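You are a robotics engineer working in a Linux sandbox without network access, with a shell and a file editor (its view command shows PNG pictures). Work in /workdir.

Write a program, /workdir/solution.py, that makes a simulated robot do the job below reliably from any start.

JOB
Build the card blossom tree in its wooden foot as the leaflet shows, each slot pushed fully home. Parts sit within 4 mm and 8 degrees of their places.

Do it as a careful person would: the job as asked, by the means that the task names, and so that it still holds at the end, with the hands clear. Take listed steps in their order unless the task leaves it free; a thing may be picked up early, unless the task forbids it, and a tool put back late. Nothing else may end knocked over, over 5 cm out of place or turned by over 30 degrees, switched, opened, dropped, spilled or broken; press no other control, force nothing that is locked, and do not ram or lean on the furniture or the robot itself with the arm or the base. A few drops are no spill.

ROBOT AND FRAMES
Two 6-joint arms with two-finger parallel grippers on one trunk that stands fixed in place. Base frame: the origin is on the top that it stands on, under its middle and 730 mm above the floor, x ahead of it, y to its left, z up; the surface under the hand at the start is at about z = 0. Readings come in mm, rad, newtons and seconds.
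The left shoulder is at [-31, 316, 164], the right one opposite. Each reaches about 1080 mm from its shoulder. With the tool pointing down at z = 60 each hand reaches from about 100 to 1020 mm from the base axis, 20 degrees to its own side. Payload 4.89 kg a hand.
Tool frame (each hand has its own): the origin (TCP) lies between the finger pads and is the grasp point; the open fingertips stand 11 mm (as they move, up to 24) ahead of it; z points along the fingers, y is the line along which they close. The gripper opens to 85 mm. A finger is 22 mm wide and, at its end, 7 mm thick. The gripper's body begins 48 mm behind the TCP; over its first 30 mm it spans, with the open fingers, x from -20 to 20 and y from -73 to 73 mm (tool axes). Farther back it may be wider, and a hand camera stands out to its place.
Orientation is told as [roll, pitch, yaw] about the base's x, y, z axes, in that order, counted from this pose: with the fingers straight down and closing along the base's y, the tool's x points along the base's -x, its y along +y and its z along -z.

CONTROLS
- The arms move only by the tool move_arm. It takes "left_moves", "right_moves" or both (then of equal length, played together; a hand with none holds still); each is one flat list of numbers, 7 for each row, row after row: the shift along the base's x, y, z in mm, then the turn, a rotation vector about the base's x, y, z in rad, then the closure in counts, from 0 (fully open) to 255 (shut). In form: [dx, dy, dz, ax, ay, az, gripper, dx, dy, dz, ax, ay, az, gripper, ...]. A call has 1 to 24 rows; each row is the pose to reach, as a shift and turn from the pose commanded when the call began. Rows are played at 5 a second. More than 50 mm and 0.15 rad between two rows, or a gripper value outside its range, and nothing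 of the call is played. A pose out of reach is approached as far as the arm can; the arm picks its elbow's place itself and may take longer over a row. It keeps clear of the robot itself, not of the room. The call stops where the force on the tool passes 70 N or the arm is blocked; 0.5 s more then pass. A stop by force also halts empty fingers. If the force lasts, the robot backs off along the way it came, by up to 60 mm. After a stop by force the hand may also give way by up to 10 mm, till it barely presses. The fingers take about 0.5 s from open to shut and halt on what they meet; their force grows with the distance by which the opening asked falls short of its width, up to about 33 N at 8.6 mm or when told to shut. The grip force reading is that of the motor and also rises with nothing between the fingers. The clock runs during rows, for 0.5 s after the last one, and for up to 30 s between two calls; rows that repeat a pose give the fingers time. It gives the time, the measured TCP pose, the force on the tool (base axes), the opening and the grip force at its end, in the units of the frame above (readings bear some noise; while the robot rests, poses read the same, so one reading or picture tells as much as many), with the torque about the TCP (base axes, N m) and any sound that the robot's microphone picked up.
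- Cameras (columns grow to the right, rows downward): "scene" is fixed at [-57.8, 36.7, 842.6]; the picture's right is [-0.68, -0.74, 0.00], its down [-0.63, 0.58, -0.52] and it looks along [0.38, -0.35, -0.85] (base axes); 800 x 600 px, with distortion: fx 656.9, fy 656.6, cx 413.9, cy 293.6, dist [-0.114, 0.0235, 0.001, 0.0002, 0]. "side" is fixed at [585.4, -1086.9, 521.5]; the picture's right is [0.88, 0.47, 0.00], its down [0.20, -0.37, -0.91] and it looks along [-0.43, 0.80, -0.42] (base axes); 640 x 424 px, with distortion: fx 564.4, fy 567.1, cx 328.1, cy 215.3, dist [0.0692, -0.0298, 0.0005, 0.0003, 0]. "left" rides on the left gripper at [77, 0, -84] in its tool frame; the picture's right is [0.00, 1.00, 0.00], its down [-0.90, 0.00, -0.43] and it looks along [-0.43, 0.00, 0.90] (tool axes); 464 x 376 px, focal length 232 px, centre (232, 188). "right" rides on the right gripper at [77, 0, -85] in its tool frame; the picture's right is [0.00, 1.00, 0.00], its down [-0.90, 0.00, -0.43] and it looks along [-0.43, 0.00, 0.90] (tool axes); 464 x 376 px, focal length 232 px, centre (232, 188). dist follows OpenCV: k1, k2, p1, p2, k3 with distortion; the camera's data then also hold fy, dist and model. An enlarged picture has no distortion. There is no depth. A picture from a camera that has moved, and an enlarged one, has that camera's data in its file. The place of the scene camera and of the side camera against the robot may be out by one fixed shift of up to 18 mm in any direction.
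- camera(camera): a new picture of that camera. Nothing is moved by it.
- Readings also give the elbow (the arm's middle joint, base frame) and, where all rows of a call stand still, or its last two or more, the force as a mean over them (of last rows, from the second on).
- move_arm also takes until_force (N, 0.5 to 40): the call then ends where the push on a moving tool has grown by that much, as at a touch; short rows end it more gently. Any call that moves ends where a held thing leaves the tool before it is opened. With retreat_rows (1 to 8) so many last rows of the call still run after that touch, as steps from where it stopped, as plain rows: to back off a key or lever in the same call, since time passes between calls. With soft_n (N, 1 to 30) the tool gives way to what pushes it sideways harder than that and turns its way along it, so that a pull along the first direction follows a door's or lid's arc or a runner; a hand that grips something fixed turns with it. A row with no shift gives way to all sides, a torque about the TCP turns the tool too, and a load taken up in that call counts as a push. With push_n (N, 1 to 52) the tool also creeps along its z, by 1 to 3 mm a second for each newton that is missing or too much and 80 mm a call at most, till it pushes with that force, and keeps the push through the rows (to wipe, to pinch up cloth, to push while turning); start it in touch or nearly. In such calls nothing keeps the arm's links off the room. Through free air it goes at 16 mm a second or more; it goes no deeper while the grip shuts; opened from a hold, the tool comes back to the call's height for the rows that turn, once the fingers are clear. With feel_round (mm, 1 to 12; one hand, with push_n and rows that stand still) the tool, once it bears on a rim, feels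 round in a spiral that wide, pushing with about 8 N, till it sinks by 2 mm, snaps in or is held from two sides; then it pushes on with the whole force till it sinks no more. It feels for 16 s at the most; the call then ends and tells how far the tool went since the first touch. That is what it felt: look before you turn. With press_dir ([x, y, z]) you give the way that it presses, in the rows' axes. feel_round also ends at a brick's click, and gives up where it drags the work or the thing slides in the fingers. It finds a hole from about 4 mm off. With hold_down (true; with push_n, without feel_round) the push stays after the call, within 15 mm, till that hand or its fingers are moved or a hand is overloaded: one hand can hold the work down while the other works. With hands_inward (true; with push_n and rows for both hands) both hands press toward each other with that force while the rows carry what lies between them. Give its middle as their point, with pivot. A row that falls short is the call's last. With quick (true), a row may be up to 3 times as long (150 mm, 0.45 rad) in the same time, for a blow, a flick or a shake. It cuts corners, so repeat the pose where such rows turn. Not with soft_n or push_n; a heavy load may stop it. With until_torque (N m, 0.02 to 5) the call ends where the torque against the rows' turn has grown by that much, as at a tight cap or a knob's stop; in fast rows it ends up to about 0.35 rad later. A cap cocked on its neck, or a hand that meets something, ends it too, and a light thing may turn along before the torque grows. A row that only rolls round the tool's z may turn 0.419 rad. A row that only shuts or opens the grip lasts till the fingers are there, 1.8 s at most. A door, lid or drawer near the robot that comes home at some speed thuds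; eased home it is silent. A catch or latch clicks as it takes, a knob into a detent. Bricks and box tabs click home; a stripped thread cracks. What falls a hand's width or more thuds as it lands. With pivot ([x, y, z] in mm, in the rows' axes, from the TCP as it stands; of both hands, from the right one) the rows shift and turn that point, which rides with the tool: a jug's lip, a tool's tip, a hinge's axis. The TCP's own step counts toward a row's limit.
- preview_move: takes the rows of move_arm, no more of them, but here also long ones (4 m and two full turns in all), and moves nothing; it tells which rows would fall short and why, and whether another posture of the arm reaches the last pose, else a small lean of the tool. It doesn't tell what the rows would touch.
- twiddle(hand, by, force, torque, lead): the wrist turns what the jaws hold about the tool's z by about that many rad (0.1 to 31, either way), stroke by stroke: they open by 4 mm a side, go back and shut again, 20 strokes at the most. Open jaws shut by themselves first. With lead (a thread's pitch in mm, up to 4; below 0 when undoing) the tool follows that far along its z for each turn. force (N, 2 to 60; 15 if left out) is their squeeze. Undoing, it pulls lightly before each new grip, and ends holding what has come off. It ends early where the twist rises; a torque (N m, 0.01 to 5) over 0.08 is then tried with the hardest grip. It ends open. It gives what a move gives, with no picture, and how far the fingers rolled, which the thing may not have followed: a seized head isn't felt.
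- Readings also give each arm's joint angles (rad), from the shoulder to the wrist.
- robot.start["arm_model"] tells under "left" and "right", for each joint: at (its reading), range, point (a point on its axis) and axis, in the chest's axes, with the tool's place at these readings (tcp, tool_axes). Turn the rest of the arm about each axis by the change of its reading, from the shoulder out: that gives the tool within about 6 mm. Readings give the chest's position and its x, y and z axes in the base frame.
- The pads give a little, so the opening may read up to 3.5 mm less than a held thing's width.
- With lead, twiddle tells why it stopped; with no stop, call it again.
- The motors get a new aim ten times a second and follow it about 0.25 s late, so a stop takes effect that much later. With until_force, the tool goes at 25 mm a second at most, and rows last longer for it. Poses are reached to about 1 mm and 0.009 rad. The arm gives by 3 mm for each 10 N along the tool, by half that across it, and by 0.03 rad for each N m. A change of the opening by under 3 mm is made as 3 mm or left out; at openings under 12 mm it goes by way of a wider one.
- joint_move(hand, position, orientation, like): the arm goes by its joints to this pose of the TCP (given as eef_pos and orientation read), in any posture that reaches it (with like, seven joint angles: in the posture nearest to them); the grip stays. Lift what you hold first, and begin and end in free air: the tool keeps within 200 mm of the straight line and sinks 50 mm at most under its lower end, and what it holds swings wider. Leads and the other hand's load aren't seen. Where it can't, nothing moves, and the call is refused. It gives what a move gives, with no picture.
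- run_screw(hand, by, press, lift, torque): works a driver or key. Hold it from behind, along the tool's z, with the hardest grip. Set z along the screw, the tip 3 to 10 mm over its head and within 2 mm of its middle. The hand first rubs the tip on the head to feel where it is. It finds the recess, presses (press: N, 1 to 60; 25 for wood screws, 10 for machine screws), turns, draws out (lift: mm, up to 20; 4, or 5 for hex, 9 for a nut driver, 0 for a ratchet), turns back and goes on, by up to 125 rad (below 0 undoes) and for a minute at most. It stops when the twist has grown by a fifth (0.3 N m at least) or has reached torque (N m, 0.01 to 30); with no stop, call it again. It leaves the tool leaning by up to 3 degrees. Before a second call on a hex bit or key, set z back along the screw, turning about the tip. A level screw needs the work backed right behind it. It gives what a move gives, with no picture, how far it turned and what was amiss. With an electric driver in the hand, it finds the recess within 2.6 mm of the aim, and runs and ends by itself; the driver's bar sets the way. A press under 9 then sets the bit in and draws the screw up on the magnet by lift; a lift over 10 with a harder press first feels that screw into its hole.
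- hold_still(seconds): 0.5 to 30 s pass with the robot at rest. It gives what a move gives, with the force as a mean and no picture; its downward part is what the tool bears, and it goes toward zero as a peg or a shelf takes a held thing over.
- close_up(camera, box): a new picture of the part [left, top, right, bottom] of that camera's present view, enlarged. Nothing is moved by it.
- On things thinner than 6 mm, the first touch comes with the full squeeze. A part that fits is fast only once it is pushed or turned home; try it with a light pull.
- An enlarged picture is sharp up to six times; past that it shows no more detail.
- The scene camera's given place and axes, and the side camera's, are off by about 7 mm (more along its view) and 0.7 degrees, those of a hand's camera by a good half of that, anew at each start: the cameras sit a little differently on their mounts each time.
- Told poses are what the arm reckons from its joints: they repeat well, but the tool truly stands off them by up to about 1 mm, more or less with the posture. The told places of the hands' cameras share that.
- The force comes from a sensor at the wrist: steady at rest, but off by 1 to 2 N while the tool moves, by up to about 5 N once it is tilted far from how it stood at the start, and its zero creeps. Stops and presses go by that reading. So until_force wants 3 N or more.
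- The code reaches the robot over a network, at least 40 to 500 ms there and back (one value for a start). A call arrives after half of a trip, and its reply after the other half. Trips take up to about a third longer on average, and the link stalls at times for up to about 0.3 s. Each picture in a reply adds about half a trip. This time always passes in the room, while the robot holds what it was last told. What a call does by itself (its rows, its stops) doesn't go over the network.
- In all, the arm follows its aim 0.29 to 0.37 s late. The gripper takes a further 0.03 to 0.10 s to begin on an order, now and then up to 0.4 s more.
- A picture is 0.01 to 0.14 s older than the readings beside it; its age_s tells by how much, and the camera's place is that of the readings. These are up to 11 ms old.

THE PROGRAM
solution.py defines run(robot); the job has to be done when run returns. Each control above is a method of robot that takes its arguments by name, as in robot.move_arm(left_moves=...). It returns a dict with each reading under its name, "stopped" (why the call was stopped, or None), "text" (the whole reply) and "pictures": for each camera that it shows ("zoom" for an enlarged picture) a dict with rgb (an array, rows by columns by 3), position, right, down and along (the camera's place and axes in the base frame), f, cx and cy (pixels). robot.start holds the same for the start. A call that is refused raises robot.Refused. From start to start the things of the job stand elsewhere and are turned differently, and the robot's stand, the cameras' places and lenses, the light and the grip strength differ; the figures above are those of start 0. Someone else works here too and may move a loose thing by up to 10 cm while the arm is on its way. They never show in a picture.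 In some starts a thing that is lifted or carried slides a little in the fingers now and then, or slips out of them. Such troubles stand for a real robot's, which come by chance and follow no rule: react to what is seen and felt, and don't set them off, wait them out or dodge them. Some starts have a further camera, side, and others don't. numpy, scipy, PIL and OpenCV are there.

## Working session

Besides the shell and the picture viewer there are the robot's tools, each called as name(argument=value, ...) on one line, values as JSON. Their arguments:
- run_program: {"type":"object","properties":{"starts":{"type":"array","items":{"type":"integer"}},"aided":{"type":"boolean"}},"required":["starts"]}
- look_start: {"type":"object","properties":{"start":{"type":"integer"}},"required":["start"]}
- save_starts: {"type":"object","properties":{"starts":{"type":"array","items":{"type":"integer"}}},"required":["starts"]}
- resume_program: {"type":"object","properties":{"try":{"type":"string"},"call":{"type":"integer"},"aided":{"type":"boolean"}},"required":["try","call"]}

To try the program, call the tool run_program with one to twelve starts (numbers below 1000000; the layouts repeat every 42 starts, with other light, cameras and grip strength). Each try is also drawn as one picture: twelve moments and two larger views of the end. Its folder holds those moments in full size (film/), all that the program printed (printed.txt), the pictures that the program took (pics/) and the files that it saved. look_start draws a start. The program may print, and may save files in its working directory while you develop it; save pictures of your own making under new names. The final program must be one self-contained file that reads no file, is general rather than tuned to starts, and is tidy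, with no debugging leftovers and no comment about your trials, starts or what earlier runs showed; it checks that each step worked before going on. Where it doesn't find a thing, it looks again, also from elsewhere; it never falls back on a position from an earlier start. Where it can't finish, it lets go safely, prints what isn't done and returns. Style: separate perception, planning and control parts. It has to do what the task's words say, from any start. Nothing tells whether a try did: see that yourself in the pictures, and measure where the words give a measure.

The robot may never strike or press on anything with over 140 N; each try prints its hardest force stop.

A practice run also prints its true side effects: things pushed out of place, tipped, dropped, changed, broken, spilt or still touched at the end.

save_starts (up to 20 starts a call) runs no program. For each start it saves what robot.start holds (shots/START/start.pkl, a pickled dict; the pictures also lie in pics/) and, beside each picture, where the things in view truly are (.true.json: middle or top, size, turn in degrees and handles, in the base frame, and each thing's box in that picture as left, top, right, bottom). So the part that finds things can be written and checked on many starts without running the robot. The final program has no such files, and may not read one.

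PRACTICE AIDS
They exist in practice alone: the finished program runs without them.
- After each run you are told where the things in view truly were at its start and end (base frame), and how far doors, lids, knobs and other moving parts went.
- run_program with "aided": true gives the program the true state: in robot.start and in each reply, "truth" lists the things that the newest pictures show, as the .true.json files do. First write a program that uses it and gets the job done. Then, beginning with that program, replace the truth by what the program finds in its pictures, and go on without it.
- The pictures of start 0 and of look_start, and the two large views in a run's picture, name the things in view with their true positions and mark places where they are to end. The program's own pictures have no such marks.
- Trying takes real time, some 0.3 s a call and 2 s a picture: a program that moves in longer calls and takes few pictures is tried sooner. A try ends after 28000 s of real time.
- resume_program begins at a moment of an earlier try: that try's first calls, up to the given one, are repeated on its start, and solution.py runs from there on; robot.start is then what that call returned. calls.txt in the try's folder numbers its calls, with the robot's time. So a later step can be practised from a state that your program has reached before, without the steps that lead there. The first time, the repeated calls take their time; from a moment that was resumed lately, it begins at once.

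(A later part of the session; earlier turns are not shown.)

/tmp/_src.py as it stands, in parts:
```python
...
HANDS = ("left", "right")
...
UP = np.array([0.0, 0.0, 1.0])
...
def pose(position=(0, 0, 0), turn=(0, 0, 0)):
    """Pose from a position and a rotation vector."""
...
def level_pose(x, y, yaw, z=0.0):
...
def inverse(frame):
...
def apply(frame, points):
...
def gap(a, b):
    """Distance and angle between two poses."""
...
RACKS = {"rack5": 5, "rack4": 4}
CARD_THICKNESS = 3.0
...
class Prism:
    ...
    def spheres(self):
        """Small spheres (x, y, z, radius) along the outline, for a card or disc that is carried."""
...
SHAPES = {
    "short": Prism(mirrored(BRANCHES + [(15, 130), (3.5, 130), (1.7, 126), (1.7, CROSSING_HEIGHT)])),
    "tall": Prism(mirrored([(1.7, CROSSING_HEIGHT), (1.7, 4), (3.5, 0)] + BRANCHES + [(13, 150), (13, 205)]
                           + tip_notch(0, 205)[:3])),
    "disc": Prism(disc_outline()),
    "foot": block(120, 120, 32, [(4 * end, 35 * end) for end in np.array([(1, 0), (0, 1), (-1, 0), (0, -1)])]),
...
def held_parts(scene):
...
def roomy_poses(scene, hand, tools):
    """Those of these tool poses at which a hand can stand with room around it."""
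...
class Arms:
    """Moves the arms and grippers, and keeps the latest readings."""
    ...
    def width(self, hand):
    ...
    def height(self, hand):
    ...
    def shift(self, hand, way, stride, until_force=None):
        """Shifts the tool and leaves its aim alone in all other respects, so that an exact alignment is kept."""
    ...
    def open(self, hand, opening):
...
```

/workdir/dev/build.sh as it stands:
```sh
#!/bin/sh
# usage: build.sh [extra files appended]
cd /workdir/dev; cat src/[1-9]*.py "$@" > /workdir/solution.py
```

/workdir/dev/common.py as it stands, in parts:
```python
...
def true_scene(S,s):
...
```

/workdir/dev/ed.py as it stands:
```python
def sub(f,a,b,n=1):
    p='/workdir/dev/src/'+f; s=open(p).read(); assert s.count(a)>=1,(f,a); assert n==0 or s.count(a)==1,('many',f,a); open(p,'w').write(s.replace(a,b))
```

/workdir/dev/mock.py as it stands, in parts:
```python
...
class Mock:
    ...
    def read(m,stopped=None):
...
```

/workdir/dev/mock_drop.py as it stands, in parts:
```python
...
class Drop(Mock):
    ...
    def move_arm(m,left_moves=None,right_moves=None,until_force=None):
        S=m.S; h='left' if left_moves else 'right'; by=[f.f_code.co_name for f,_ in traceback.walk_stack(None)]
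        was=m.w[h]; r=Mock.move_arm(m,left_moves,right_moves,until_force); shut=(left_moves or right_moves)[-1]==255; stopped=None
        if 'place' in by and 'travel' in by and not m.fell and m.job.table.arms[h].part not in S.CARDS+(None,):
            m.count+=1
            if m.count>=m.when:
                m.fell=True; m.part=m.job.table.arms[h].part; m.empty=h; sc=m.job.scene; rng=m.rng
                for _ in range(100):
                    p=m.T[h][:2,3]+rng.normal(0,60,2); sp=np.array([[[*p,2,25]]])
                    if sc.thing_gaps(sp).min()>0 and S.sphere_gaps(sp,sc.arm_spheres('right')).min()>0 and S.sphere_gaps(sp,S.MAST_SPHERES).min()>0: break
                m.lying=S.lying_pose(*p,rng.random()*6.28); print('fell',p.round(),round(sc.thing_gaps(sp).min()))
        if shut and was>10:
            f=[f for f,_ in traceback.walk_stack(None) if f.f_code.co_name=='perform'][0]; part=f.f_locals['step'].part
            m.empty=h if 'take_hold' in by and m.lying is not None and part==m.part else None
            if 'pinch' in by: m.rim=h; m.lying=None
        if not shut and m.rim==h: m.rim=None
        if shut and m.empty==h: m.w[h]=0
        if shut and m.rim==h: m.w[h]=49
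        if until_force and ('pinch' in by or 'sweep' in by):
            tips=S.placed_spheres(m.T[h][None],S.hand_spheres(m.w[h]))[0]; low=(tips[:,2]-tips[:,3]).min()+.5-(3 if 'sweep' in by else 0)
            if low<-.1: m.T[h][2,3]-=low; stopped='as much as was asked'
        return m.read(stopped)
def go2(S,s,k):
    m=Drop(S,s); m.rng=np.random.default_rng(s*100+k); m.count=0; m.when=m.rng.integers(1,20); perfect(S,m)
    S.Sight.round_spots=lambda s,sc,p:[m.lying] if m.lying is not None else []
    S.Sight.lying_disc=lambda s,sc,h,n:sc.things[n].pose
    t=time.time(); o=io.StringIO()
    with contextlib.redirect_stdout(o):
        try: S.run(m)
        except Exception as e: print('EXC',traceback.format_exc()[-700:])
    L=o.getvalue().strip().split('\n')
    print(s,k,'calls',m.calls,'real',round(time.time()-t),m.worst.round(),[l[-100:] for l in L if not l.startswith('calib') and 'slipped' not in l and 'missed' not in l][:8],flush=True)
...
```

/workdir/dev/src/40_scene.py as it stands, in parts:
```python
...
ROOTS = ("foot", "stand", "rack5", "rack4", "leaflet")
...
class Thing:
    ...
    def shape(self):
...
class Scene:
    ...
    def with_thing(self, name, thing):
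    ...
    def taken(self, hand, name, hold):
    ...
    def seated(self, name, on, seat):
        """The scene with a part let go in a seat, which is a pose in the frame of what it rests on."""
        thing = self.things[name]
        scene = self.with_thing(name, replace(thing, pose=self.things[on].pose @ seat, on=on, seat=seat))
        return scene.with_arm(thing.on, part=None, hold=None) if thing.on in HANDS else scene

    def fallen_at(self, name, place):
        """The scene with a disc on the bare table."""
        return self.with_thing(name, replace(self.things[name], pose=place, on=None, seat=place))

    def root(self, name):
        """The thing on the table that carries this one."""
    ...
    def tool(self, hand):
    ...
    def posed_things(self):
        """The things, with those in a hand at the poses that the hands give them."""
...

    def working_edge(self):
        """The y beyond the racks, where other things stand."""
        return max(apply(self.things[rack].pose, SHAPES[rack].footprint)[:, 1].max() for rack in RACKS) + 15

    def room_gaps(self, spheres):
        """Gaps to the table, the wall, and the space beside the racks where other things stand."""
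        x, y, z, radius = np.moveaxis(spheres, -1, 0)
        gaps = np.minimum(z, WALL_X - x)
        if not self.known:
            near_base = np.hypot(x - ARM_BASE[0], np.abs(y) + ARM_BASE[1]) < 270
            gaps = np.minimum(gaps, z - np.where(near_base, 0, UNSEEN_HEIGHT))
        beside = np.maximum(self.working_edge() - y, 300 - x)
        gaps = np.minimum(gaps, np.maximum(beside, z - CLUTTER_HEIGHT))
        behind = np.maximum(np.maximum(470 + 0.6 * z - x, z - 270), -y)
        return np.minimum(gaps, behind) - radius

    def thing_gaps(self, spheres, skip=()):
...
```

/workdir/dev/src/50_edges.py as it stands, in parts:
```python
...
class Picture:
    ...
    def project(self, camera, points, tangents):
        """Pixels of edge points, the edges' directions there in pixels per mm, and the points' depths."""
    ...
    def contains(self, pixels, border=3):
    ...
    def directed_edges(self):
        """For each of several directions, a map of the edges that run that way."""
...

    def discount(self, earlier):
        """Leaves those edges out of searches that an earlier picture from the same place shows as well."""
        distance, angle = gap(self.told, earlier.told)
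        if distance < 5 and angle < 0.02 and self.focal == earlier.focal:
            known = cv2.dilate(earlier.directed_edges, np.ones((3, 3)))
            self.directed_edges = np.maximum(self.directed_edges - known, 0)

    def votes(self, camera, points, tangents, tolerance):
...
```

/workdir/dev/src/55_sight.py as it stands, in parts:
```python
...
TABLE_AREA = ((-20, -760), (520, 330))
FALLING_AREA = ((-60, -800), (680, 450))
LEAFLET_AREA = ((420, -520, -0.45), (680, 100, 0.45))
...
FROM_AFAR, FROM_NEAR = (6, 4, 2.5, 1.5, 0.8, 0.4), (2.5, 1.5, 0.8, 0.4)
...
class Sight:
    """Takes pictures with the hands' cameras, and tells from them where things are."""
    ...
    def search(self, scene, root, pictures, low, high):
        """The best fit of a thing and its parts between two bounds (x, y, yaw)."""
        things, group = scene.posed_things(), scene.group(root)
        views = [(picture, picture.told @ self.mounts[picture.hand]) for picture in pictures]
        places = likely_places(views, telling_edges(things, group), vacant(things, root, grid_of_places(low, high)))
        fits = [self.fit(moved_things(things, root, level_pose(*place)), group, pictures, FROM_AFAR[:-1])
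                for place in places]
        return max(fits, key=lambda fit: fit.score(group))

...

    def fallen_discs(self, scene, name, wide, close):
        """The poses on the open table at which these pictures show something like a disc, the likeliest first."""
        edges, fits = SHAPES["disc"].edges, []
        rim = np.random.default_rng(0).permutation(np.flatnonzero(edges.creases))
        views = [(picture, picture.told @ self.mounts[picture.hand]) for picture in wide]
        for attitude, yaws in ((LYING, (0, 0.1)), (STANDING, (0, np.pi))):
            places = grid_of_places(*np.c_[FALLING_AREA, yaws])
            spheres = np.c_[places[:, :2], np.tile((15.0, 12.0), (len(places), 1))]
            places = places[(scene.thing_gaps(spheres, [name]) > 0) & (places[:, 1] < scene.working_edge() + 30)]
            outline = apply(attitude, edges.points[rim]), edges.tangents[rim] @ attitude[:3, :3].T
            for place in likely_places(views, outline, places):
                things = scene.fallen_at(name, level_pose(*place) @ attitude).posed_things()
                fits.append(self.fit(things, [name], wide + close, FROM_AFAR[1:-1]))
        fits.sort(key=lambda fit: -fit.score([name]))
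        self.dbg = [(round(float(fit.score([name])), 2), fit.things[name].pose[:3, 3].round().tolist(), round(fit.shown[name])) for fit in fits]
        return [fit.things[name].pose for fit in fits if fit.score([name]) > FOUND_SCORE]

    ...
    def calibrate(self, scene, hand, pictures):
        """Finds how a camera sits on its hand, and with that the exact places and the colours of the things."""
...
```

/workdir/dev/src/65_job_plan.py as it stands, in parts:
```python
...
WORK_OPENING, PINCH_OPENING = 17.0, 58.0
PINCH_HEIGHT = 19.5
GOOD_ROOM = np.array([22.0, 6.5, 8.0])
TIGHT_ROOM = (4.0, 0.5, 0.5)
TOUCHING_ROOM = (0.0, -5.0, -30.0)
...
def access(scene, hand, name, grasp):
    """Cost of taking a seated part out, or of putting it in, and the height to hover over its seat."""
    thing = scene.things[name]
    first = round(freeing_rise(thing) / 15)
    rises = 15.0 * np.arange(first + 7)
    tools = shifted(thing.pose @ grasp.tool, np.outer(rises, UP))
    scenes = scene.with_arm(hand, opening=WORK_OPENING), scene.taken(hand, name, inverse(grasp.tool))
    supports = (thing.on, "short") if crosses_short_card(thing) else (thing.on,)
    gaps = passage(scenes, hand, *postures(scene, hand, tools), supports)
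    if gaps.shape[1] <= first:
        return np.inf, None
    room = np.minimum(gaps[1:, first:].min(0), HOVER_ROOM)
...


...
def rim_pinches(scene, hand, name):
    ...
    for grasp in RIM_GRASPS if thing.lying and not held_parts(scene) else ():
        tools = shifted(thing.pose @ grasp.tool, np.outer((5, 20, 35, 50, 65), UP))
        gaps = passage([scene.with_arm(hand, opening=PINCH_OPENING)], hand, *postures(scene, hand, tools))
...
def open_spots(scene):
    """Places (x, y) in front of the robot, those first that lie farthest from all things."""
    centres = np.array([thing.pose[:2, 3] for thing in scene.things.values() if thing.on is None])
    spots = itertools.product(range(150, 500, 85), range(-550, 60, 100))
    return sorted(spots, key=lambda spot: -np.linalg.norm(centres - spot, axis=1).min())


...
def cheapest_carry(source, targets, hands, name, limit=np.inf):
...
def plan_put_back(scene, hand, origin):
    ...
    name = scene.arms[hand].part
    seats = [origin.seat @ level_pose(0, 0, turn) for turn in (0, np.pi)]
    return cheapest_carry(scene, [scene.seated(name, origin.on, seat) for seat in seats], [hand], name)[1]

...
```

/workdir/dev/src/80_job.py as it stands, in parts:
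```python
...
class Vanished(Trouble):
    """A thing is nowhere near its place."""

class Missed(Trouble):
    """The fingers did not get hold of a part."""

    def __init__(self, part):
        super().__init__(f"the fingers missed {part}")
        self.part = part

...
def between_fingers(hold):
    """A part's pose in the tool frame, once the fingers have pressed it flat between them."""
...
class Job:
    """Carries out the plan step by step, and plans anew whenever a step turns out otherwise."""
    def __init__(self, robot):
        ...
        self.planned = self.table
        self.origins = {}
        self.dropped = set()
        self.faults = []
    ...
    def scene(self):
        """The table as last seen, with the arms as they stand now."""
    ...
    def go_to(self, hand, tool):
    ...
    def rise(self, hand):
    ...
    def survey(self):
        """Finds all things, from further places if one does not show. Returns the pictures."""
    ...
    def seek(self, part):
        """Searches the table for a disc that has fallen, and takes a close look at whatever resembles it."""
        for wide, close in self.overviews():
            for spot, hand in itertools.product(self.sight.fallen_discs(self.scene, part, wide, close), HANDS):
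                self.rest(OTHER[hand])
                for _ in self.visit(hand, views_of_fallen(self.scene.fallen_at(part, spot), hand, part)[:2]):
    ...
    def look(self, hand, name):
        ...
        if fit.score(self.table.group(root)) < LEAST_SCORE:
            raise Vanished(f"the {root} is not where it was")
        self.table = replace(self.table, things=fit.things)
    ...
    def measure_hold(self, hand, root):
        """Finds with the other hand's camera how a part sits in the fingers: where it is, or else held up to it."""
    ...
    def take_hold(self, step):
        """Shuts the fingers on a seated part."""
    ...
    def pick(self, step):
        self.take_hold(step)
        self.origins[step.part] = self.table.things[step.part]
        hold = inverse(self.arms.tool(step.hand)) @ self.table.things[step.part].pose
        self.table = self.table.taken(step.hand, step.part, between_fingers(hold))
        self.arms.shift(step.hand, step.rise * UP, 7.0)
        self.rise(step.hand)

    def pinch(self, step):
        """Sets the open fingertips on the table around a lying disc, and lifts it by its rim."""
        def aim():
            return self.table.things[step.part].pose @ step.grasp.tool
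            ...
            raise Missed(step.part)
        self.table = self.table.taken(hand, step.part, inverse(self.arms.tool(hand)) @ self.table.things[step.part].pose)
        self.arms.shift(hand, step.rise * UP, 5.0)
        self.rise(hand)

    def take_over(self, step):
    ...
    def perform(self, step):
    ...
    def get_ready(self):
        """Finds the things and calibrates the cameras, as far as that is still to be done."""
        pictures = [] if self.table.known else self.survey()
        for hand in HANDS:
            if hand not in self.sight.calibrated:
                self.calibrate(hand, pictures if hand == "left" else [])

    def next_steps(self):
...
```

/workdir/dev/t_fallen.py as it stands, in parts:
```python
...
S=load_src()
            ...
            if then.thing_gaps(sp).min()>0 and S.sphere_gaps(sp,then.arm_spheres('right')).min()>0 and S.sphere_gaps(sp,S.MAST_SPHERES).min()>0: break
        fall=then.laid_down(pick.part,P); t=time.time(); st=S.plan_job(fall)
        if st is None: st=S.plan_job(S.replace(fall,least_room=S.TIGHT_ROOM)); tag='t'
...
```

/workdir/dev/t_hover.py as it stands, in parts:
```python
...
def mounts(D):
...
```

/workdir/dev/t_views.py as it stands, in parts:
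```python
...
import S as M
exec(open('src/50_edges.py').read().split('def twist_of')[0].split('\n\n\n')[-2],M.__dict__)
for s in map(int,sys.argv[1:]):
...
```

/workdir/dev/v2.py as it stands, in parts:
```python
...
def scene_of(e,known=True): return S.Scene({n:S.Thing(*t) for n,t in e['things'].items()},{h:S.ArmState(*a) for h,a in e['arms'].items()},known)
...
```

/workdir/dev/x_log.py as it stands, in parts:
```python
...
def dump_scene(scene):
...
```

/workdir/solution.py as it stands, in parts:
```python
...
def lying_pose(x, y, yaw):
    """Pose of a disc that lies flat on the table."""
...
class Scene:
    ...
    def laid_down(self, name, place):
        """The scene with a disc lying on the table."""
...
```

View /tmp/a.png

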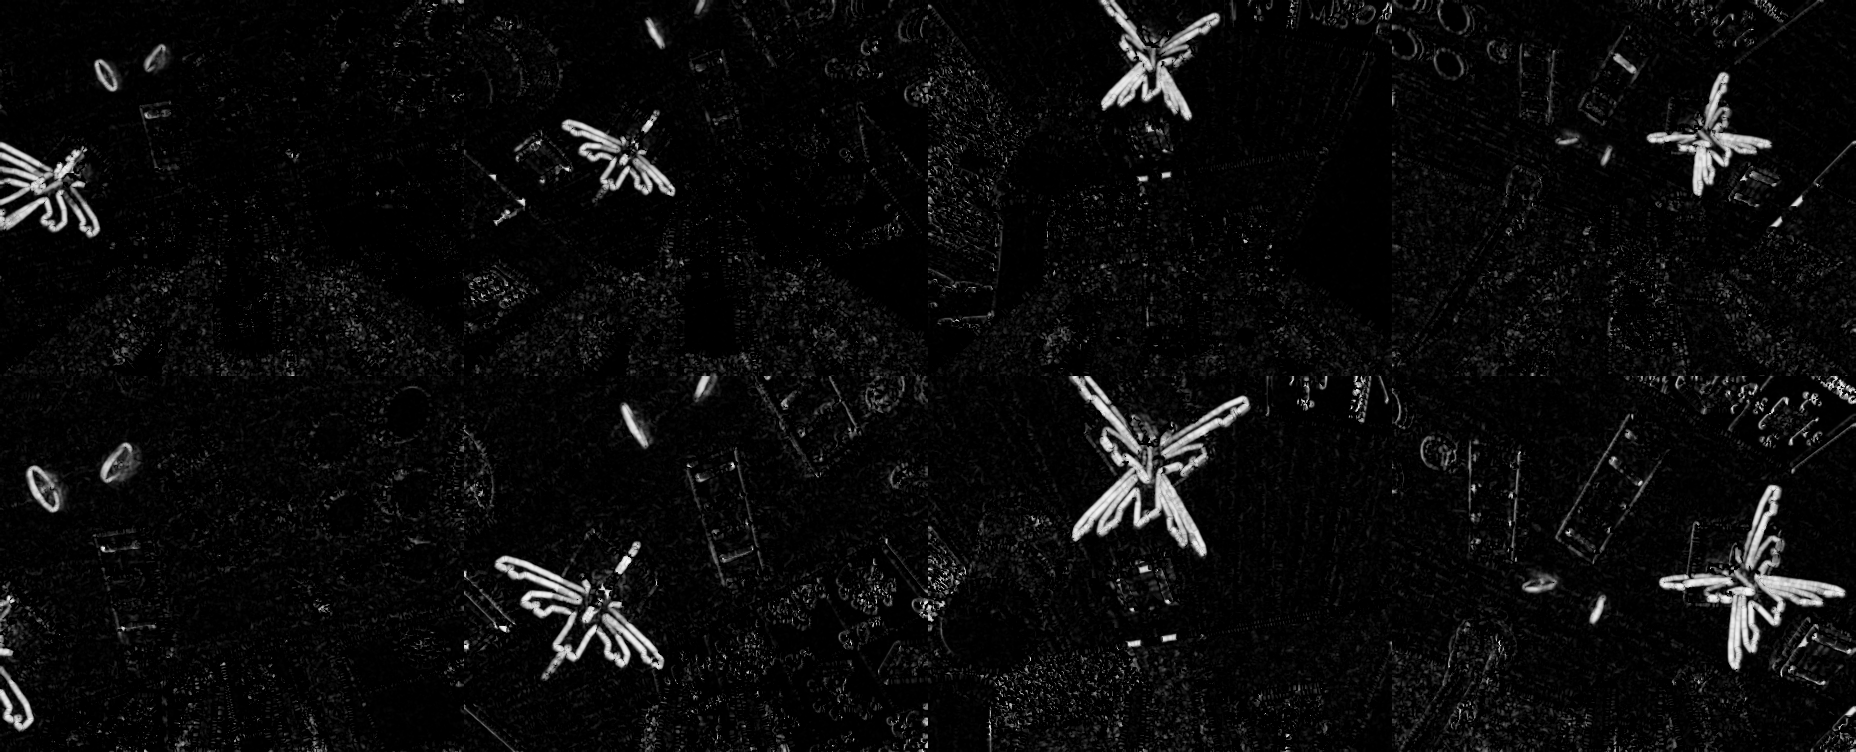

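```bash
cd /workdir/dev; python3 - <<'E'
from ed import sub
sub('50_edges.py','''    def discount(self, earlier):
        """Leaves those edges out of searches that an earlier picture from the same place shows as well."""
        distance, angle = gap(self.told, earlier.told)
        if distance < 5 and angle < 0.02 and self.focal == earlier.focal:
            known = cv2.dilate(earlier.directed_edges, np.ones((3, 3)))
            self.directed_edges = np.maximum(self.directed_edges - known, 0)
''','''    def discount(self, camera, things, earlier_pictures):
        """Leaves the edges of known things out of searches, and all that an earlier picture from this place shows."""
        points = np.concatenate([apply(thing.pose, thing.shape.edges.points) for thing in things])
        pixels = self.project(camera, points, points)[0]
        known = np.zeros_like(self.directed_edges)
        known[tuple(np.round(pixels[self.contains(pixels, 0)]).astype(int).T[::-1])] = 1
        known = cv2.dilate(known, np.ones((7, 7)))
        for earlier in earlier_pictures:
            distance, angle = gap(self.told, earlier.told)
            if distance < 5 and angle < 0.02 and self.focal == earlier.focal:
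                known += cv2.dilate(earlier.directed_edges, np.ones((3, 3)))
        self.directed_edges = np.maximum(self.directed_edges - known, 0)
''')
sub('55_sight.py','''    def fallen_discs(self, scene, name, wide, close):
        """The poses on the open table at which these pictures show something like a disc, the likeliest first."""
''','''    def fallen_discs(self, scene, name, pictures, earlier_pictures):
        """The poses on the open table at which these pictures show something new like a disc, the likeliest first."""
''')
sub('55_sight.py','''for picture in wide]
        for attitude''','''for picture in pictures]
        for picture, camera in views:
            picture.discount(camera, scene.posed_things().values(), earlier_pictures)
        for attitude''')
sub('55_sight.py','[name], wide + close, FROM_AFAR[1:-1]','[name], pictures, FROM_AFAR[1:-1]')
sub('80_job.py','''            for spot, hand in itertools.product(self.sight.fallen_discs(self.scene, part, wide, close), HANDS):
''','''            spots = self.sight.fallen_discs(self.scene, part, close + wide, self.first_pictures)
            for spot, hand in itertools.product(spots, HANDS):
''')
sub('80_job.py','''        pictures = [] if self.table.known else self.survey()
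        for hand in HANDS:
            if hand not in self.sight.calibrated:
                self.calibrate(hand, pictures if hand == "left" else [])
''','''        if not self.table.known:
            self.first_pictures = self.survey()
        for hand in HANDS:
            if hand not in self.sight.calibrated:
                self.calibrate(hand, self.first_pictures if hand == "left" else [])
''')
sub('80_job.py','''        self.origins = {}
''','''        self.first_pictures = []
        self.origins = {}
''')
E
cat > t_seek.py <<'E'
def test(run,lo,hi,show=False):
    full=log(run); L=[e for e in full if lo<e['n']<hi and ('overviews' in e['by'] or 'survey' in e['by'])][:8]
    B=[pic(run,x) for x in full[:8]]
    P=[pic(run,x) for x in L]; sc=scene_of(L[-1])
    s=S.Sight(None); s.calibrated={'left','right'}; s.mounts['left']=[x for x in full if x['hand']=='left'][-1]['mount']
    t=time.time(); s.fallen_discs(sc,'disc 1 of rack5',P,B); print(run,len(P),round(time.time()-t,1),*s.dbg[:6])
    if show: cv2.imwrite('/tmp/a.png',np.vstack([np.hstack([np.uint8(255*p.directed_edges.max(-1)) for p in P[k::2]]) for k in (0,1)]))
E
(cat t_seek.py; echo "test('032_start3',1075,1150); test('032_start3',540,600); test('032_start1',1716,1800); test('032_start5',1765,1850,True); test('032_start5',400,600)") | ./py
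```

```text
032_start3 8 15.0 (0.53, [418.0, -243.0, 2.0], 248) (0.52, [405.0, -280.0, 2.0], 310) (0.27, [455.0, -277.0, 2.0], 212) (0.2, [383.0, -253.0, 25.0], 220) (0.09, [449.0, -246.0, 25.0], 136) (0.05, [399.0, -317.0, 25.0], 227)
032_start3 8 14.3 (0.58, [405.0, -250.0, 25.0], 196) (0.58, [405.0, -250.0, 25.0], 196) (0.58, [405.0, -250.0, 25.0], 196) (0.37, [-66.0, -758.0, 1.0], 66) (0.28, [28.0, -794.0, 2.0], 66) (0.15, [377.0, -683.0, 2.0], 146)
032_start1 8 16.8 (0.63, [149.0, -151.0, 25.0], 222) (0.63, [149.0, -151.0, 25.0], 222) (0.59, [150.0, -50.0, 25.0], 160) (0.14, [239.0, -685.0, 2.0], 109) (0.12, [113.0, -132.0, 2.0], 258) (0.11, [157.0, -685.0, 2.0], 142)
032_start5 8 12.7 (0.58, [151.0, -52.0, 25.0], 191) (0.5, [493.0, -51.0, 25.0], 93) (0.5, [493.0, -51.0, 25.0], 93) (0.15, [336.0, -736.0, 1.0], 106) (0.13, [384.0, -735.0, 1.0], 113) (0.13, [255.0, -737.0, 2.0], 105)
032_start5 8 14.0 (0.0, [654.0, -272.0, 1.0], 0) (0.0, [675.0, -234.0, 1.0], 0) (0.0, [626.0, -234.0, 2.0], 0) (0.0, [639.0, -142.0, 25.0], 0) (0.0, [668.0, -144.0, 25.0], 0) (0.0, [640.0, -142.0, 25.0], 0)
```

```bash
cd /workdir/dev; python3 - <<'E'
from ed import sub
import re
sub('55_sight.py','FALLING_AREA = ((-60, -800), (680, 450))','FALLING_AREA = ((-20, -760), (560, 330))')
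sub('40_scene.py','''        """The scene with a part let go in a seat, which is a pose in the frame of what it rests on."""
        thing = self.things[name]
        scene = self.with_thing(name, replace(thing, pose=self.things[on].pose @ seat, on=on, seat=seat))
''','''        """The scene with a part in a seat, which is a pose in the frame of what it rests on; None is the table."""
        thing = self.things[name]
        scene = self.with_thing(name, replace(thing, pose=self.things[on].pose @ seat if on else seat, on=on, seat=seat))
''')
sub('40_scene.py','''    def fallen_at(self, name, place):
        """The scene with a disc on the bare table."""
        return self.with_thing(name, replace(self.things[name], pose=place, on=None, seat=place))

''','')
for f in ('55_sight.py','80_job.py'):
    s=open('src/'+f).read(); s=re.sub(r'fallen_at\((\w+), ',r'seated(\1, None, ',s); open('src/'+f,'w').write(s)
sub('65_job_plan.py','''    rises = 15.0 * np.arange(first + 7)
''','''    rises = np.maximum(15.0 * np.arange(first + 7), OFF_TABLE * thing.fallen)
''')
sub('65_job_plan.py','''PINCH_HEIGHT = 19.5
''','''PINCH_HEIGHT = 19.5
OFF_TABLE = 5.0
''')
sub('65_job_plan.py','np.outer((5, 20, 35, 50, 65), UP)','np.outer((OFF_TABLE, 20, 35, 50, 65), UP)')
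sub('65_job_plan.py','''    seats = [origin.seat @ level_pose(0, 0, turn) for turn in (0, np.pi)]
''','''    seats = [origin.seat @ level_pose(0, 0, turn) for turn in (0, np.pi) if origin.on]
''')
sub('80_job.py','''class Missed(Trouble):
    """The fingers did not get hold of a part."""

    def __init__(self, part):
        super().__init__(f"the fingers missed {part}")
''','''class Missed(Trouble):
    """A part was not where the hand went for it."""

    def __init__(self, part):
        super().__init__(f"the hand missed {part}")
''')
sub('80_job.py','''            raise Vanished(f"the {root} is not where it was")''','''            raise Vanished(f"the {root} is not where it was") if root in ROOTS else Missed(root)''')
sub('80_job.py','''        self.take_hold(step)
        self.origins[step.part] = self.table.things[step.part]
        hold = inverse(self.arms.tool(step.hand)) @ self.table.things[step.part].pose
        self.table = self.table.taken(step.hand, step.part, between_fingers(hold))
        self.arms.shift(step.hand, step.rise * UP, 7.0)
        self.rise(step.hand)
''','''        self.take_hold(step)
        self.lift(step, between_fingers(inverse(self.arms.tool(step.hand)) @ self.table.things[step.part].pose))

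    def lift(self, step, hold):
        self.origins[step.part] = self.table.things[step.part]
        self.misses[step.part] = 0
        self.table = self.table.taken(step.hand, step.part, hold)
        self.arms.shift(step.hand, step.rise * UP, 7.0)
        self.rise(step.hand)
''')
sub('80_job.py','''        self.table = self.table.taken(hand, step.part, inverse(self.arms.tool(hand)) @ self.table.things[step.part].pose)
        self.arms.shift(hand, step.rise * UP, 5.0)
        self.rise(hand)
''','''        self.lift(step, inverse(self.arms.tool(hand)) @ self.table.things[step.part].pose)
''')
E
cat > x_pinch.py <<'E'


# ---------------- development: rim pinch test ----------------
def x_build(self):
    for hand in HANDS:
        self.arms.shift(hand, 150 * UP, 30.0); self.arms.open(hand, WORK_OPENING)
    self.get_ready()
    name='disc 3 of rack5'; home=self.table.things[name]; self.planned=self.scene
    step=cheapest_carry(self.scene,[self.scene],['left'],name)[1][0]; self.perform(step)
    hand=step.hand; rack=self.table.things['rack5'].pose
    spot=[s for s in open_spots(self.scene) if 200<s[0]<400 and s[1]>-300][0]
    tools=roomy_poses(self.scene,hand,[level_pose(*spot,yaw,70)@pose(turn=(0.5,0,0))@inverse(self.table.arms[hand].hold) for yaw in np.arange(12)*np.pi/6])
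    self.go_to(hand,tools[0]); self.arms.open(hand,WORK_OPENING)
    self.table=self.table.seated(name,home.on,home.seat); self.rise(hand)
    self.seek(name); print('call',self.arms.robot.n,self.table.things[name].lying)
    pickle.dump((dump_scene(self.scene),self.sight.mounts),open('state.pkl','wb'))
    self.planned=self.scene
    steps=cheapest_carry(self.scene,[self.scene.seated(name,home.on,home.seat)],HANDS,name)[1]
    print([(type(s).__name__,s.hand) for s in steps])
    for step in steps[:-1]: self.perform(step); print(type(step).__name__,'done',self.arms.robot.n)
    self.measure_hold(steps[-1].hand,'rack5')
    self.perform(steps[-1])
Job.build=x_build
Job.inspect=lambda self:None
_grip=Arms.grip
def x_grip(self,hand,width=CARD_THICKNESS):
    z=self.height(hand); f=self.reading[hand+'_contact_force']; r=_grip(self,hand,width)
    print('  grip z',z,f,'->',self.height(hand),self.reading[hand+'_contact_force'],self.width(hand),self.reading[hand+'_grip_force'])
    return r
Arms.grip=x_grip
Job.shortcomings=lambda self:[]
E
./build.sh x_log.py x_pinch.py
python3 - <<'E'
s=open('mock_drop.py').read()
s=s.replace("S.lying_pose(*p,rng.random()*6.28)","S.level_pose(*p,rng.random()*6.28)@(S.LYING if rng.random()<.8 else S.STANDING)").replace("S.Sight.round_spots=lambda s,sc,p:","S.Sight.fallen_discs=lambda s,sc,n,p,q:").replace("S.Sight.lying_disc=","S.Sight.fallen_pose=")
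s=s.replace("m.lying is not None and part==m.part else None","m.lying is not None and part==m.part and not m.job.table.things[part].fallen else None")
open('mock_drop.py','w').write(s)
s=open('t_fallen.py').read()
s=s.replace("S.lying_pose(*p,rng.random()*6.28)","S.level_pose(*p,rng.random()*6.28)@S.LYING").replace("laid_down(pick.part,P)","seated(pick.part,None,P)")
open('t_fallen.py','w').write(s)
E
export OMP_NUM_THREADS=1 OPENBLAS_NUM_THREADS=1; timeout 500 python mock_drop.py 1 1.1 4
```

```text
1 0 calls 442 real 15 [18. 18. 49.] ['fell [ 393. -191.] 20', 'The tree is built.']
1 1 calls 265 real 23 [18. 18. 49.] ['fell [  78. -298.] 60', 'Stopping: there is no way to go on.', 'ite disc; a tip of the tall card lacks its white disc; a tip of the tall card lacks its yellow disc.']
4 0 calls 393 real 16 [34. 18. 45.] ['The tree is built.']
```

run_program(starts=[1,2])

```text
start 1: the program ran to its end; ended at 404 s after 228 calls; force stops 0; side effects: none; picture: runs/033_start1/film.png
truly, at the start (base frame, mm): tree foot middle [304.0, -311.0, 16.0], turned 22.0 degrees; short trunk card middle [201.0, -545.0, 93.0], turned -87.0 degrees; tall trunk card middle [271.0, -540.0, 113.0], turned -87.0 degrees; blossom disc middle [241.0, -84.0, 35.0], turned -100.0 degrees; blossom disc middle [279.0, -91.0, 35.0], turned -100.0 degrees; blossom disc middle [316.0, -98.0, 35.0], turned -100.0 degrees; blossom disc middle [353.0, -105.0, 35.0], turned -100.0 degrees; blossom disc middle [391.0, -112.0, 35.0], turned -100.0 degrees; blossom disc middle [178.0, 36.0, 35.0], turned -77.0 degrees; blossom disc middle [215.0, 44.0, 35.0], turned -77.0 degrees; blossom disc middle [252.0, 53.0, 35.0], turned -77.0 degrees; blossom disc middle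 [289.0, 61.0, 35.0], turned -77.0 degrees; leaflet middle [548.0, -108.0, 133.0], turned -89.0 degrees; middle post middle [375.0, 142.0, 72.0], turned 90.0 degrees; blossom rack middle [316.0, -98.0, 12.0], turned -100.0 degrees; trunk stand middle [235.0, -542.0, 15.0], turned -87.0 degrees
truly, at the end (base frame, mm): tree foot middle [304.0, -311.0, 16.0], turned 22.0 degrees; short trunk card middle [201.0, -545.0, 93.0], turned -87.0 degrees; tall trunk card middle [271.0, -540.0, 113.0], turned -87.0 degrees; blossom disc middle [242.0, -83.0, 35.0], turned -100.0 degrees; blossom disc middle [279.0, -91.0, 35.0], turned -100.0 degrees; blossom disc middle [233.0, -127.0, 17.0], turned -7.0 degrees; blossom disc middle [354.0, -105.0, 35.0], turned -100.0 degrees; blossom disc middle [391.0, -112.0, 35.0], turned -100.0 degrees; blossom disc middle [178.0, 36.0, 35.0], turned -77.0 degrees; blossom disc middle [215.0, 44.0, 35.0], turned -77.0 degrees; blossom disc middle [252.0, 53.0, 35.0], turned -77.0 degrees; blossom disc middle [289.0, 61.0, 35.0], turned -77.0 degrees
  grip z 53.9 [0.0, -0.9, 1.1] -> 53.9 [0.0, -0.8, 1.0] 2.4 14.4
call 204 False
[('Pick', 'left'), ('Place', 'left')]
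  grip z 54.3 [0.1, -0.8, 0.9] -> 54.3 [0.0, -0.6, 0.8] 0.0 16.7
  at call 224 Pick left disc 3 of rack5
Stopping: the hand missed disc 3 of rack5.
The tree is built.

min score 0.59 calls 228 real 485 clock 403.7

start 2: the program ran to its end; ended at 339 s after 170 calls; force stops 0; side effects: none; picture: runs/033_start2/film.png
truly, at the start (base frame, mm): tree foot middle [205.0, -332.0, 16.0], turned -21.0 degrees; short trunk card middle [279.0, -546.0, 93.0], turned -90.0 degrees; tall trunk card middle [349.0, -545.0, 113.0], turned -90.0 degrees; blossom disc middle [74.0, -174.0, 35.0], turned -74.0 degrees; blossom disc middle [110.0, -164.0, 35.0], turned -74.0 degrees; blossom disc middle [147.0, -154.0, 35.0], turned -74.0 degrees; blossom disc middle [184.0, -143.0, 35.0], turned -74.0 degrees; blossom disc middle [220.0, -133.0, 35.0], turned -74.0 degrees; blossom disc middle [296.0, -92.0, 35.0], turned -78.0 degrees; blossom disc middle [333.0, -84.0, 35.0], turned -78.0 degrees; blossom disc middle [370.0, -76.0, 35.0], turned -78.0 degrees; blossom disc middle [407.0, -68.0, 35.0], turned -78.0 degrees; leaflet middle [508.0, -371.0, 133.0], turned -84.0 degrees; blossom rack middle [351.0, -80.0, 12.0], turned -78.0 degrees; middle post middle [325.0, 93.0, 72.0], turned 90.0 degrees; brass collar middle [320.0, 163.0, 8.0], turned 90.0 degrees
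truly, at the end (base frame, mm): tree foot middle [205.0, -332.0, 16.0], turned -21.0 degrees; short trunk card middle [279.0, -546.0, 93.0], turned -90.0 degrees; tall trunk card middle [349.0, -545.0, 113.0], turned -90.0 degrees; blossom disc middle [73.0, -175.0, 35.0], turned -74.0 degrees; blossom disc middle [110.0, -164.0, 35.0], turned -74.0 degrees; blossom disc middle [252.0, 55.0, 1.0], turned -138.0 degrees; blossom disc middle [183.0, -143.0, 35.0], turned -74.0 degrees; blossom disc middle [220.0, -133.0, 35.0], turned -74.0 degrees; blossom disc middle [296.0, -92.0, 35.0], turned -78.0 degrees; blossom disc middle [333.0, -84.0, 35.0], turned -78.0 degrees; blossom disc middle [370.0, -76.0, 35.0], turned -78.0 degrees; blossom disc middle [407.0, -68.0, 35.0], turned -78.0 degrees
  grip z 54.3 [-0.8, -1.3, -0.8] -> 54.2 [0.0, -0.9, -0.9] 2.2 33.1
call 152 False
[('Pick', 'left'), ('Place', 'left')]
  grip z 54.5 [-1.0, -0.7, -0.8] -> 54.5 [-1.1, -0.7, -0.7] 0.0 31.3
  at call 166 Pick left disc 3 of rack5
Stopping: the hand missed disc 3 of rack5.
The tree is built.

min score 0.62 calls 170 real 429 clock 338.8
```

```bash
cd /workdir/dev; python3 - <<'E'
from ed import sub
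sub('55_sight.py','''            places = places[(scene.thing_gaps(spheres, [name]) > 0) & (places[:, 1] < scene.working_edge() + 30)]
''','''            places = places[np.minimum(scene.thing_gaps(spheres, [name]), scene.room_gaps(spheres)) > 0]
''')
sub('40_scene.py','''    def working_edge(self):
        """The y beyond the racks, where other things stand."""
        return max(apply(self.things[rack].pose, SHAPES[rack].footprint)[:, 1].max() for rack in RACKS) + 15

''','')
sub('40_scene.py','''        beside = np.maximum(self.working_edge() - y, 300 - x)
''','''        last_rack = max(apply(self.things[rack].pose, SHAPES[rack].footprint)[:, 1].max() for rack in RACKS)
        beside = np.maximum(last_rack + 15 - y, 300 - x)
''')
s=open('x_pinch.py').read()
s=s.replace("if 200<s[0]<400 and s[1]>-300][0]","if 200<s[0]<420 and -300<s[1]<-100][0]").replace("70)@pose(turn=(0.5,0,0))","60)@pose(turn=(0.75,0,0))")
open('x_pinch.py','w').write(s)
E
./build.sh x_log.py x_pinch.py; ./py <<'E'
for s in LAYOUTS[:22]:
    sc,_=true_scene(S,s); spot=[p for p in S.open_spots(sc) if 200<p[0]<420 and -300<p[1]<-100][0]
    print(s,spot,round(float(sc.thing_gaps(np.array([[*spot,10,0.]]))[0])),end=' | ')
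E
```

```text
0 (405, -250) 36 | 1 (405, -250) 50 | 2 (405, -250) -1 | 3 (405, -150) 60 | 4 (320, -250) 60 | 5 (405, -250) 22 | 6 (405, -250) 33 | 7 (405, -150) 50 | 8 (405, -250) 31 | 9 (235, -250) 60 | 10 (405, -150) 60 | 11 (405, -250) 50 | 12 (405, -250) 51 | 13 (320, -150) 60 | 14 (320, -150) 60 | 15 (405, -250) 60 | 16 (405, -250) 44 | 17 (235, -250) 60 | 18 (235, -250) 60 | 19 (405, -250) 60 | 20 (235, -150) 60 | 21 (235, -250) 60 | 
```

```bash
cd /workdir/dev; python3 - <<'E'
from ed import sub
sub('65_job_plan.py','''    centres = np.array([thing.pose[:2, 3] for thing in scene.things.values() if thing.on is None])
    spots = itertools.product(range(150, 500, 85), range(-550, 60, 100))
    return sorted(spots, key=lambda spot: -np.linalg.norm(centres - spot, axis=1).min())
''','''    spheres = np.array(list(itertools.product(range(200, 500, 70), range(-550, 60, 75), [0.0], [150.0])))
    return spheres[np.argsort(-scene.thing_gaps(spheres, held_parts(scene))), :2]
''')
E
./build.sh x_log.py x_pinch.py; ./py <<'E'
for s in (4,13,18):
    sc,_=true_scene(S,s); spot=[p for p in S.open_spots(sc) if 200<p[0]<420 and -300<p[1]<-100][0]
    print(s,spot,round(float(sc.thing_gaps(np.array([[*spot,10,100.]]))[0]))+100,end=' | ')
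E
```

```text
4 [ 270. -250.] 51 | 13 [ 340. -175.] 113 | 18 [ 270. -250.] 62 | 
```

run_program(starts=[4,13,18])

```text
start 4: the program ran to its end; ended at 183 s after 100 calls; force stops 0; side effects: blossom white is still touched; picture: runs/034_start4/film.png
truly, at the start (base frame, mm): tree foot middle [149.0, -272.0, 16.0], turned -15.0 degrees; short trunk card middle [206.0, -459.0, 93.0], turned -126.0 degrees; tall trunk card middle [263.0, -501.0, 113.0], turned -126.0 degrees; blossom disc middle [179.0, -127.0, 35.0], turned -95.0 degrees; blossom disc middle [217.0, -130.0, 35.0], turned -95.0 degrees; blossom disc middle [255.0, -134.0, 35.0], turned -95.0 degrees; blossom disc middle [293.0, -137.0, 35.0], turned -95.0 degrees; blossom disc middle [331.0, -140.0, 35.0], turned -95.0 degrees; blossom disc middle [194.0, -18.0, 35.0], turned -89.0 degrees; blossom disc middle [232.0, -18.0, 35.0], turned -89.0 degrees; blossom disc middle [270.0, -17.0, 35.0], turned -89.0 degrees; blossom disc middle [308.0, -17.0, 35.0], turned -89.0 degrees; leaflet middle [475.0, -181.0, 133.0], turned -90.0 degrees; middle post middle [325.0, 93.0, 72.0], turned 90.0 degrees; blossom rack middle [251.0, -17.0, 12.0], turned -89.0 degrees; blossom rack middle [255.0, -134.0, 12.0], turned -95.0 degrees
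truly, at the end (base frame, mm): tree foot middle [149.0, -272.0, 16.0], turned -15.0 degrees; short trunk card middle [206.0, -459.0, 93.0], turned -126.0 degrees; tall trunk card middle [263.0, -501.0, 113.0], turned -126.0 degrees; blossom disc middle [179.0, -127.0, 35.0], turned -95.0 degrees; blossom disc middle [217.0, -130.0, 35.0], turned -95.0 degrees; blossom disc middle [255.0, -133.0, 200.0], turned -95.0 degrees; blossom disc middle [293.0, -137.0, 35.0], turned -95.0 degrees; blossom disc middle [331.0, -140.0, 35.0], turned -95.0 degrees; blossom disc middle [194.0, -18.0, 35.0], turned -89.0 degrees; blossom disc middle [232.0, -18.0, 35.0], turned -89.0 degrees; blossom disc middle [270.0, -17.0, 35.0], turned -89.0 degrees; blossom disc middle [308.0, -17.0, 35.0], turned -89.0 degrees; blossom rack middle [255.0, -134.0, 12.0], turned -95.0 degrees; blossom rack middle [251.0, -17.0, 12.0], turned -89.0 degrees; leaflet middle [475.0, -181.0, 133.0], turned -90.0 degrees; middle post middle [325.0, 93.0, 72.0], turned 90.0 degrees
  grip z 54.2 [-0.5, 0.2, 0.0] -> 54.3 [-0.8, 0.3, 0.2] 2.3 31.1
Traceback (most recent call last):
  File "solution.py", line 2556, in run
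    try: _run(spy)
         ~~~~^^^^^
  File "solution.py", line 2493, in run
    job.build()
    ~~~~~~~~~^^
  File "solution.py", line 2573, in x_build
    self.go_to(hand,tools[0]); self.arms.open(hand,WORK_OPENING)
                    ~~~~~^^^
IndexError: index 0 is out of bounds for axis 0 with size 0


min score 0.62 calls 100 real 223 clock 182.8

start 13: the program ran to its end; ended at 427 s after 225 calls; force stops 0; side effects: none; picture: runs/034_start13/film.png
truly, at the start (base frame, mm): tree foot middle [165.0, -227.0, 16.0], turned 88.0 degrees; short trunk card middle [307.0, -352.0, 93.0], turned -92.0 degrees; tall trunk card middle [378.0, -355.0, 113.0], turned -92.0 degrees; blossom disc middle [153.0, 4.0, 35.0], turned -102.0 degrees; blossom disc middle [191.0, -5.0, 35.0], turned -102.0 degrees; blossom disc middle [228.0, -13.0, 35.0], turned -102.0 degrees; blossom disc middle [265.0, -21.0, 35.0], turned -102.0 degrees; blossom disc middle [302.0, -29.0, 35.0], turned -102.0 degrees; blossom disc middle [268.0, 140.0, 35.0], turned -82.0 degrees; blossom disc middle [306.0, 146.0, 35.0], turned -82.0 degrees; blossom disc middle [343.0, 151.0, 35.0], turned -82.0 degrees; blossom disc middle [381.0, 157.0, 35.0], turned -82.0 degrees; leaflet middle [554.0, -155.0, 133.0], turned -99.0 degrees; trunk stand middle [341.0, -354.0, 15.0], turned -92.0 degrees; middle post middle [375.0, 243.0, 72.0], turned 90.0 degrees; blossom rack middle [324.0, 149.0, 12.0], turned -82.0 degrees
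truly, at the end (base frame, mm): tree foot middle [165.0, -227.0, 16.0], turned 88.0 degrees; short trunk card middle [307.0, -352.0, 93.0], turned -92.0 degrees; tall trunk card middle [378.0, -355.0, 113.0], turned -92.0 degrees; blossom disc middle [154.0, 4.0, 35.0], turned -102.0 degrees; blossom disc middle [191.0, -5.0, 35.0], turned -102.0 degrees; blossom disc middle [340.0, -176.0, 25.0], turned -120.0 degrees; blossom disc middle [265.0, -21.0, 35.0], turned -102.0 degrees; blossom disc middle [302.0, -29.0, 35.0], turned -102.0 degrees; blossom disc middle [268.0, 140.0, 35.0], turned -82.0 degrees; blossom disc middle [306.0, 146.0, 35.0], turned -82.0 degrees; blossom disc middle [343.0, 151.0, 35.0], turned -82.0 degrees; blossom disc middle [381.0, 157.0, 35.0], turned -82.0 degrees
  grip z 53.5 [0.0, -0.7, 0.9] -> 53.6 [-0.1, -0.7, 0.9] 2.4 28.7
call 130 True
[('Pinch', 'right'), ('TakeOver', 'left'), ('Place', 'left')]
  grip z 20.2 [-0.7, -0.3, -0.2] -> 20.8 [-1.0, 0.3, 2.4] 49.9 33.6
Pinch done 155
  grip z 317.3 [0.4, -0.5, 0.8] -> 317.7 [0.6, 0.4, 1.2] 2.4 28.0
TakeOver done 173
  held disc 3 of rack5 [-1.2  0.1  0.3  0.  -0.3 -0. ]
  held disc 3 of rack5 [-0.3 -0.1  0.3 -0.1  0.  -0. ]
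  at call 211 Place left disc 3 of rack5
Stopping: disc 3 of rack5 did not go into its slot.
The tree is built.
l12.9*
min score 0.61 calls 225 real 539 clock 426.6

start 18: the program ran to its end; ended at 266 s after 138 calls; force stops 0; side effects: none; picture: runs/034_start18/film.png
truly, at the start (base frame, mm): tree foot middle [368.0, -151.0, 16.0], turned -164.0 degrees; short trunk card middle [220.0, -415.0, 93.0], turned -82.0 degrees; tall trunk card middle [290.0, -405.0, 113.0], turned -82.0 degrees; blossom disc middle [296.0, 21.0, 35.0], turned -94.0 degrees; blossom disc middle [334.0, 18.0, 35.0], turned -94.0 degrees; blossom disc middle [372.0, 15.0, 35.0], turned -94.0 degrees; blossom disc middle [410.0, 12.0, 35.0], turned -94.0 degrees; blossom disc middle [448.0, 9.0, 35.0], turned -94.0 degrees; blossom disc middle [318.0, 109.0, 35.0], turned -91.0 degrees; blossom disc middle [356.0, 108.0, 35.0], turned -91.0 degrees; blossom disc middle [394.0, 108.0, 35.0], turned -91.0 degrees; blossom disc middle [432.0, 107.0, 35.0], turned -91.0 degrees; leaflet middle [602.0, -101.0, 133.0], turned -84.0 degrees; middle post middle [375.0, 243.0, 72.0], turned 90.0 degrees; blossom rack middle [375.0, 108.0, 12.0], turned -91.0 degrees; blossom rack middle [372.0, 15.0, 12.0], turned -94.0 degrees
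truly, at the end (base frame, mm): tree foot middle [368.0, -151.0, 16.0], turned -164.0 degrees; short trunk card middle [220.0, -415.0, 93.0], turned -82.0 degrees; tall trunk card middle [290.0, -405.0, 113.0], turned -82.0 degrees; blossom disc middle [296.0, 20.0, 35.0], turned -94.0 degrees; blossom disc middle [333.0, 18.0, 35.0], turned -94.0 degrees; blossom disc middle [246.0, -273.0, 1.0], turned -95.0 degrees; blossom disc middle [409.0, 12.0, 35.0], turned -94.0 degrees; blossom disc middle [447.0, 9.0, 35.0], turned -94.0 degrees; blossom disc middle [318.0, 109.0, 35.0], turned -91.0 degrees; blossom disc middle [356.0, 108.0, 35.0], turned -91.0 degrees; blossom disc middle [394.0, 108.0, 35.0], turned -91.0 degrees; blossom disc middle [432.0, 107.0, 35.0], turned -91.0 degrees; trunk stand middle [253.0, -410.0, 15.0], turned -82.0 degrees; blossom rack middle [371.0, 15.0, 12.0], turned -94.0 degrees; leaflet middle [602.0, -101.0, 133.0], turned -84.0 degrees; blossom rack middle [375.0, 108.0, 12.0], turned -91.0 degrees
  grip z 55.0 [-0.1, 0.2, -0.5] -> 55.1 [0.0, 0.7, 0.2] 2.5 25.1
call 138 True
[]
Traceback (most recent call last):
  File "solution.py", line 2556, in run
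    try: _run(spy)
         ~~~~^^^^^
  File "solution.py", line 2493, in run
    job.build()
    ~~~~~~~~~^^
  File "solution.py", line 2581, in x_build
    self.measure_hold(steps[-1].hand,'rack5')
                      ~~~~~^^^^
IndexError: list index out of range


min score 0.67 calls 138 real 298 clock 265.6
```

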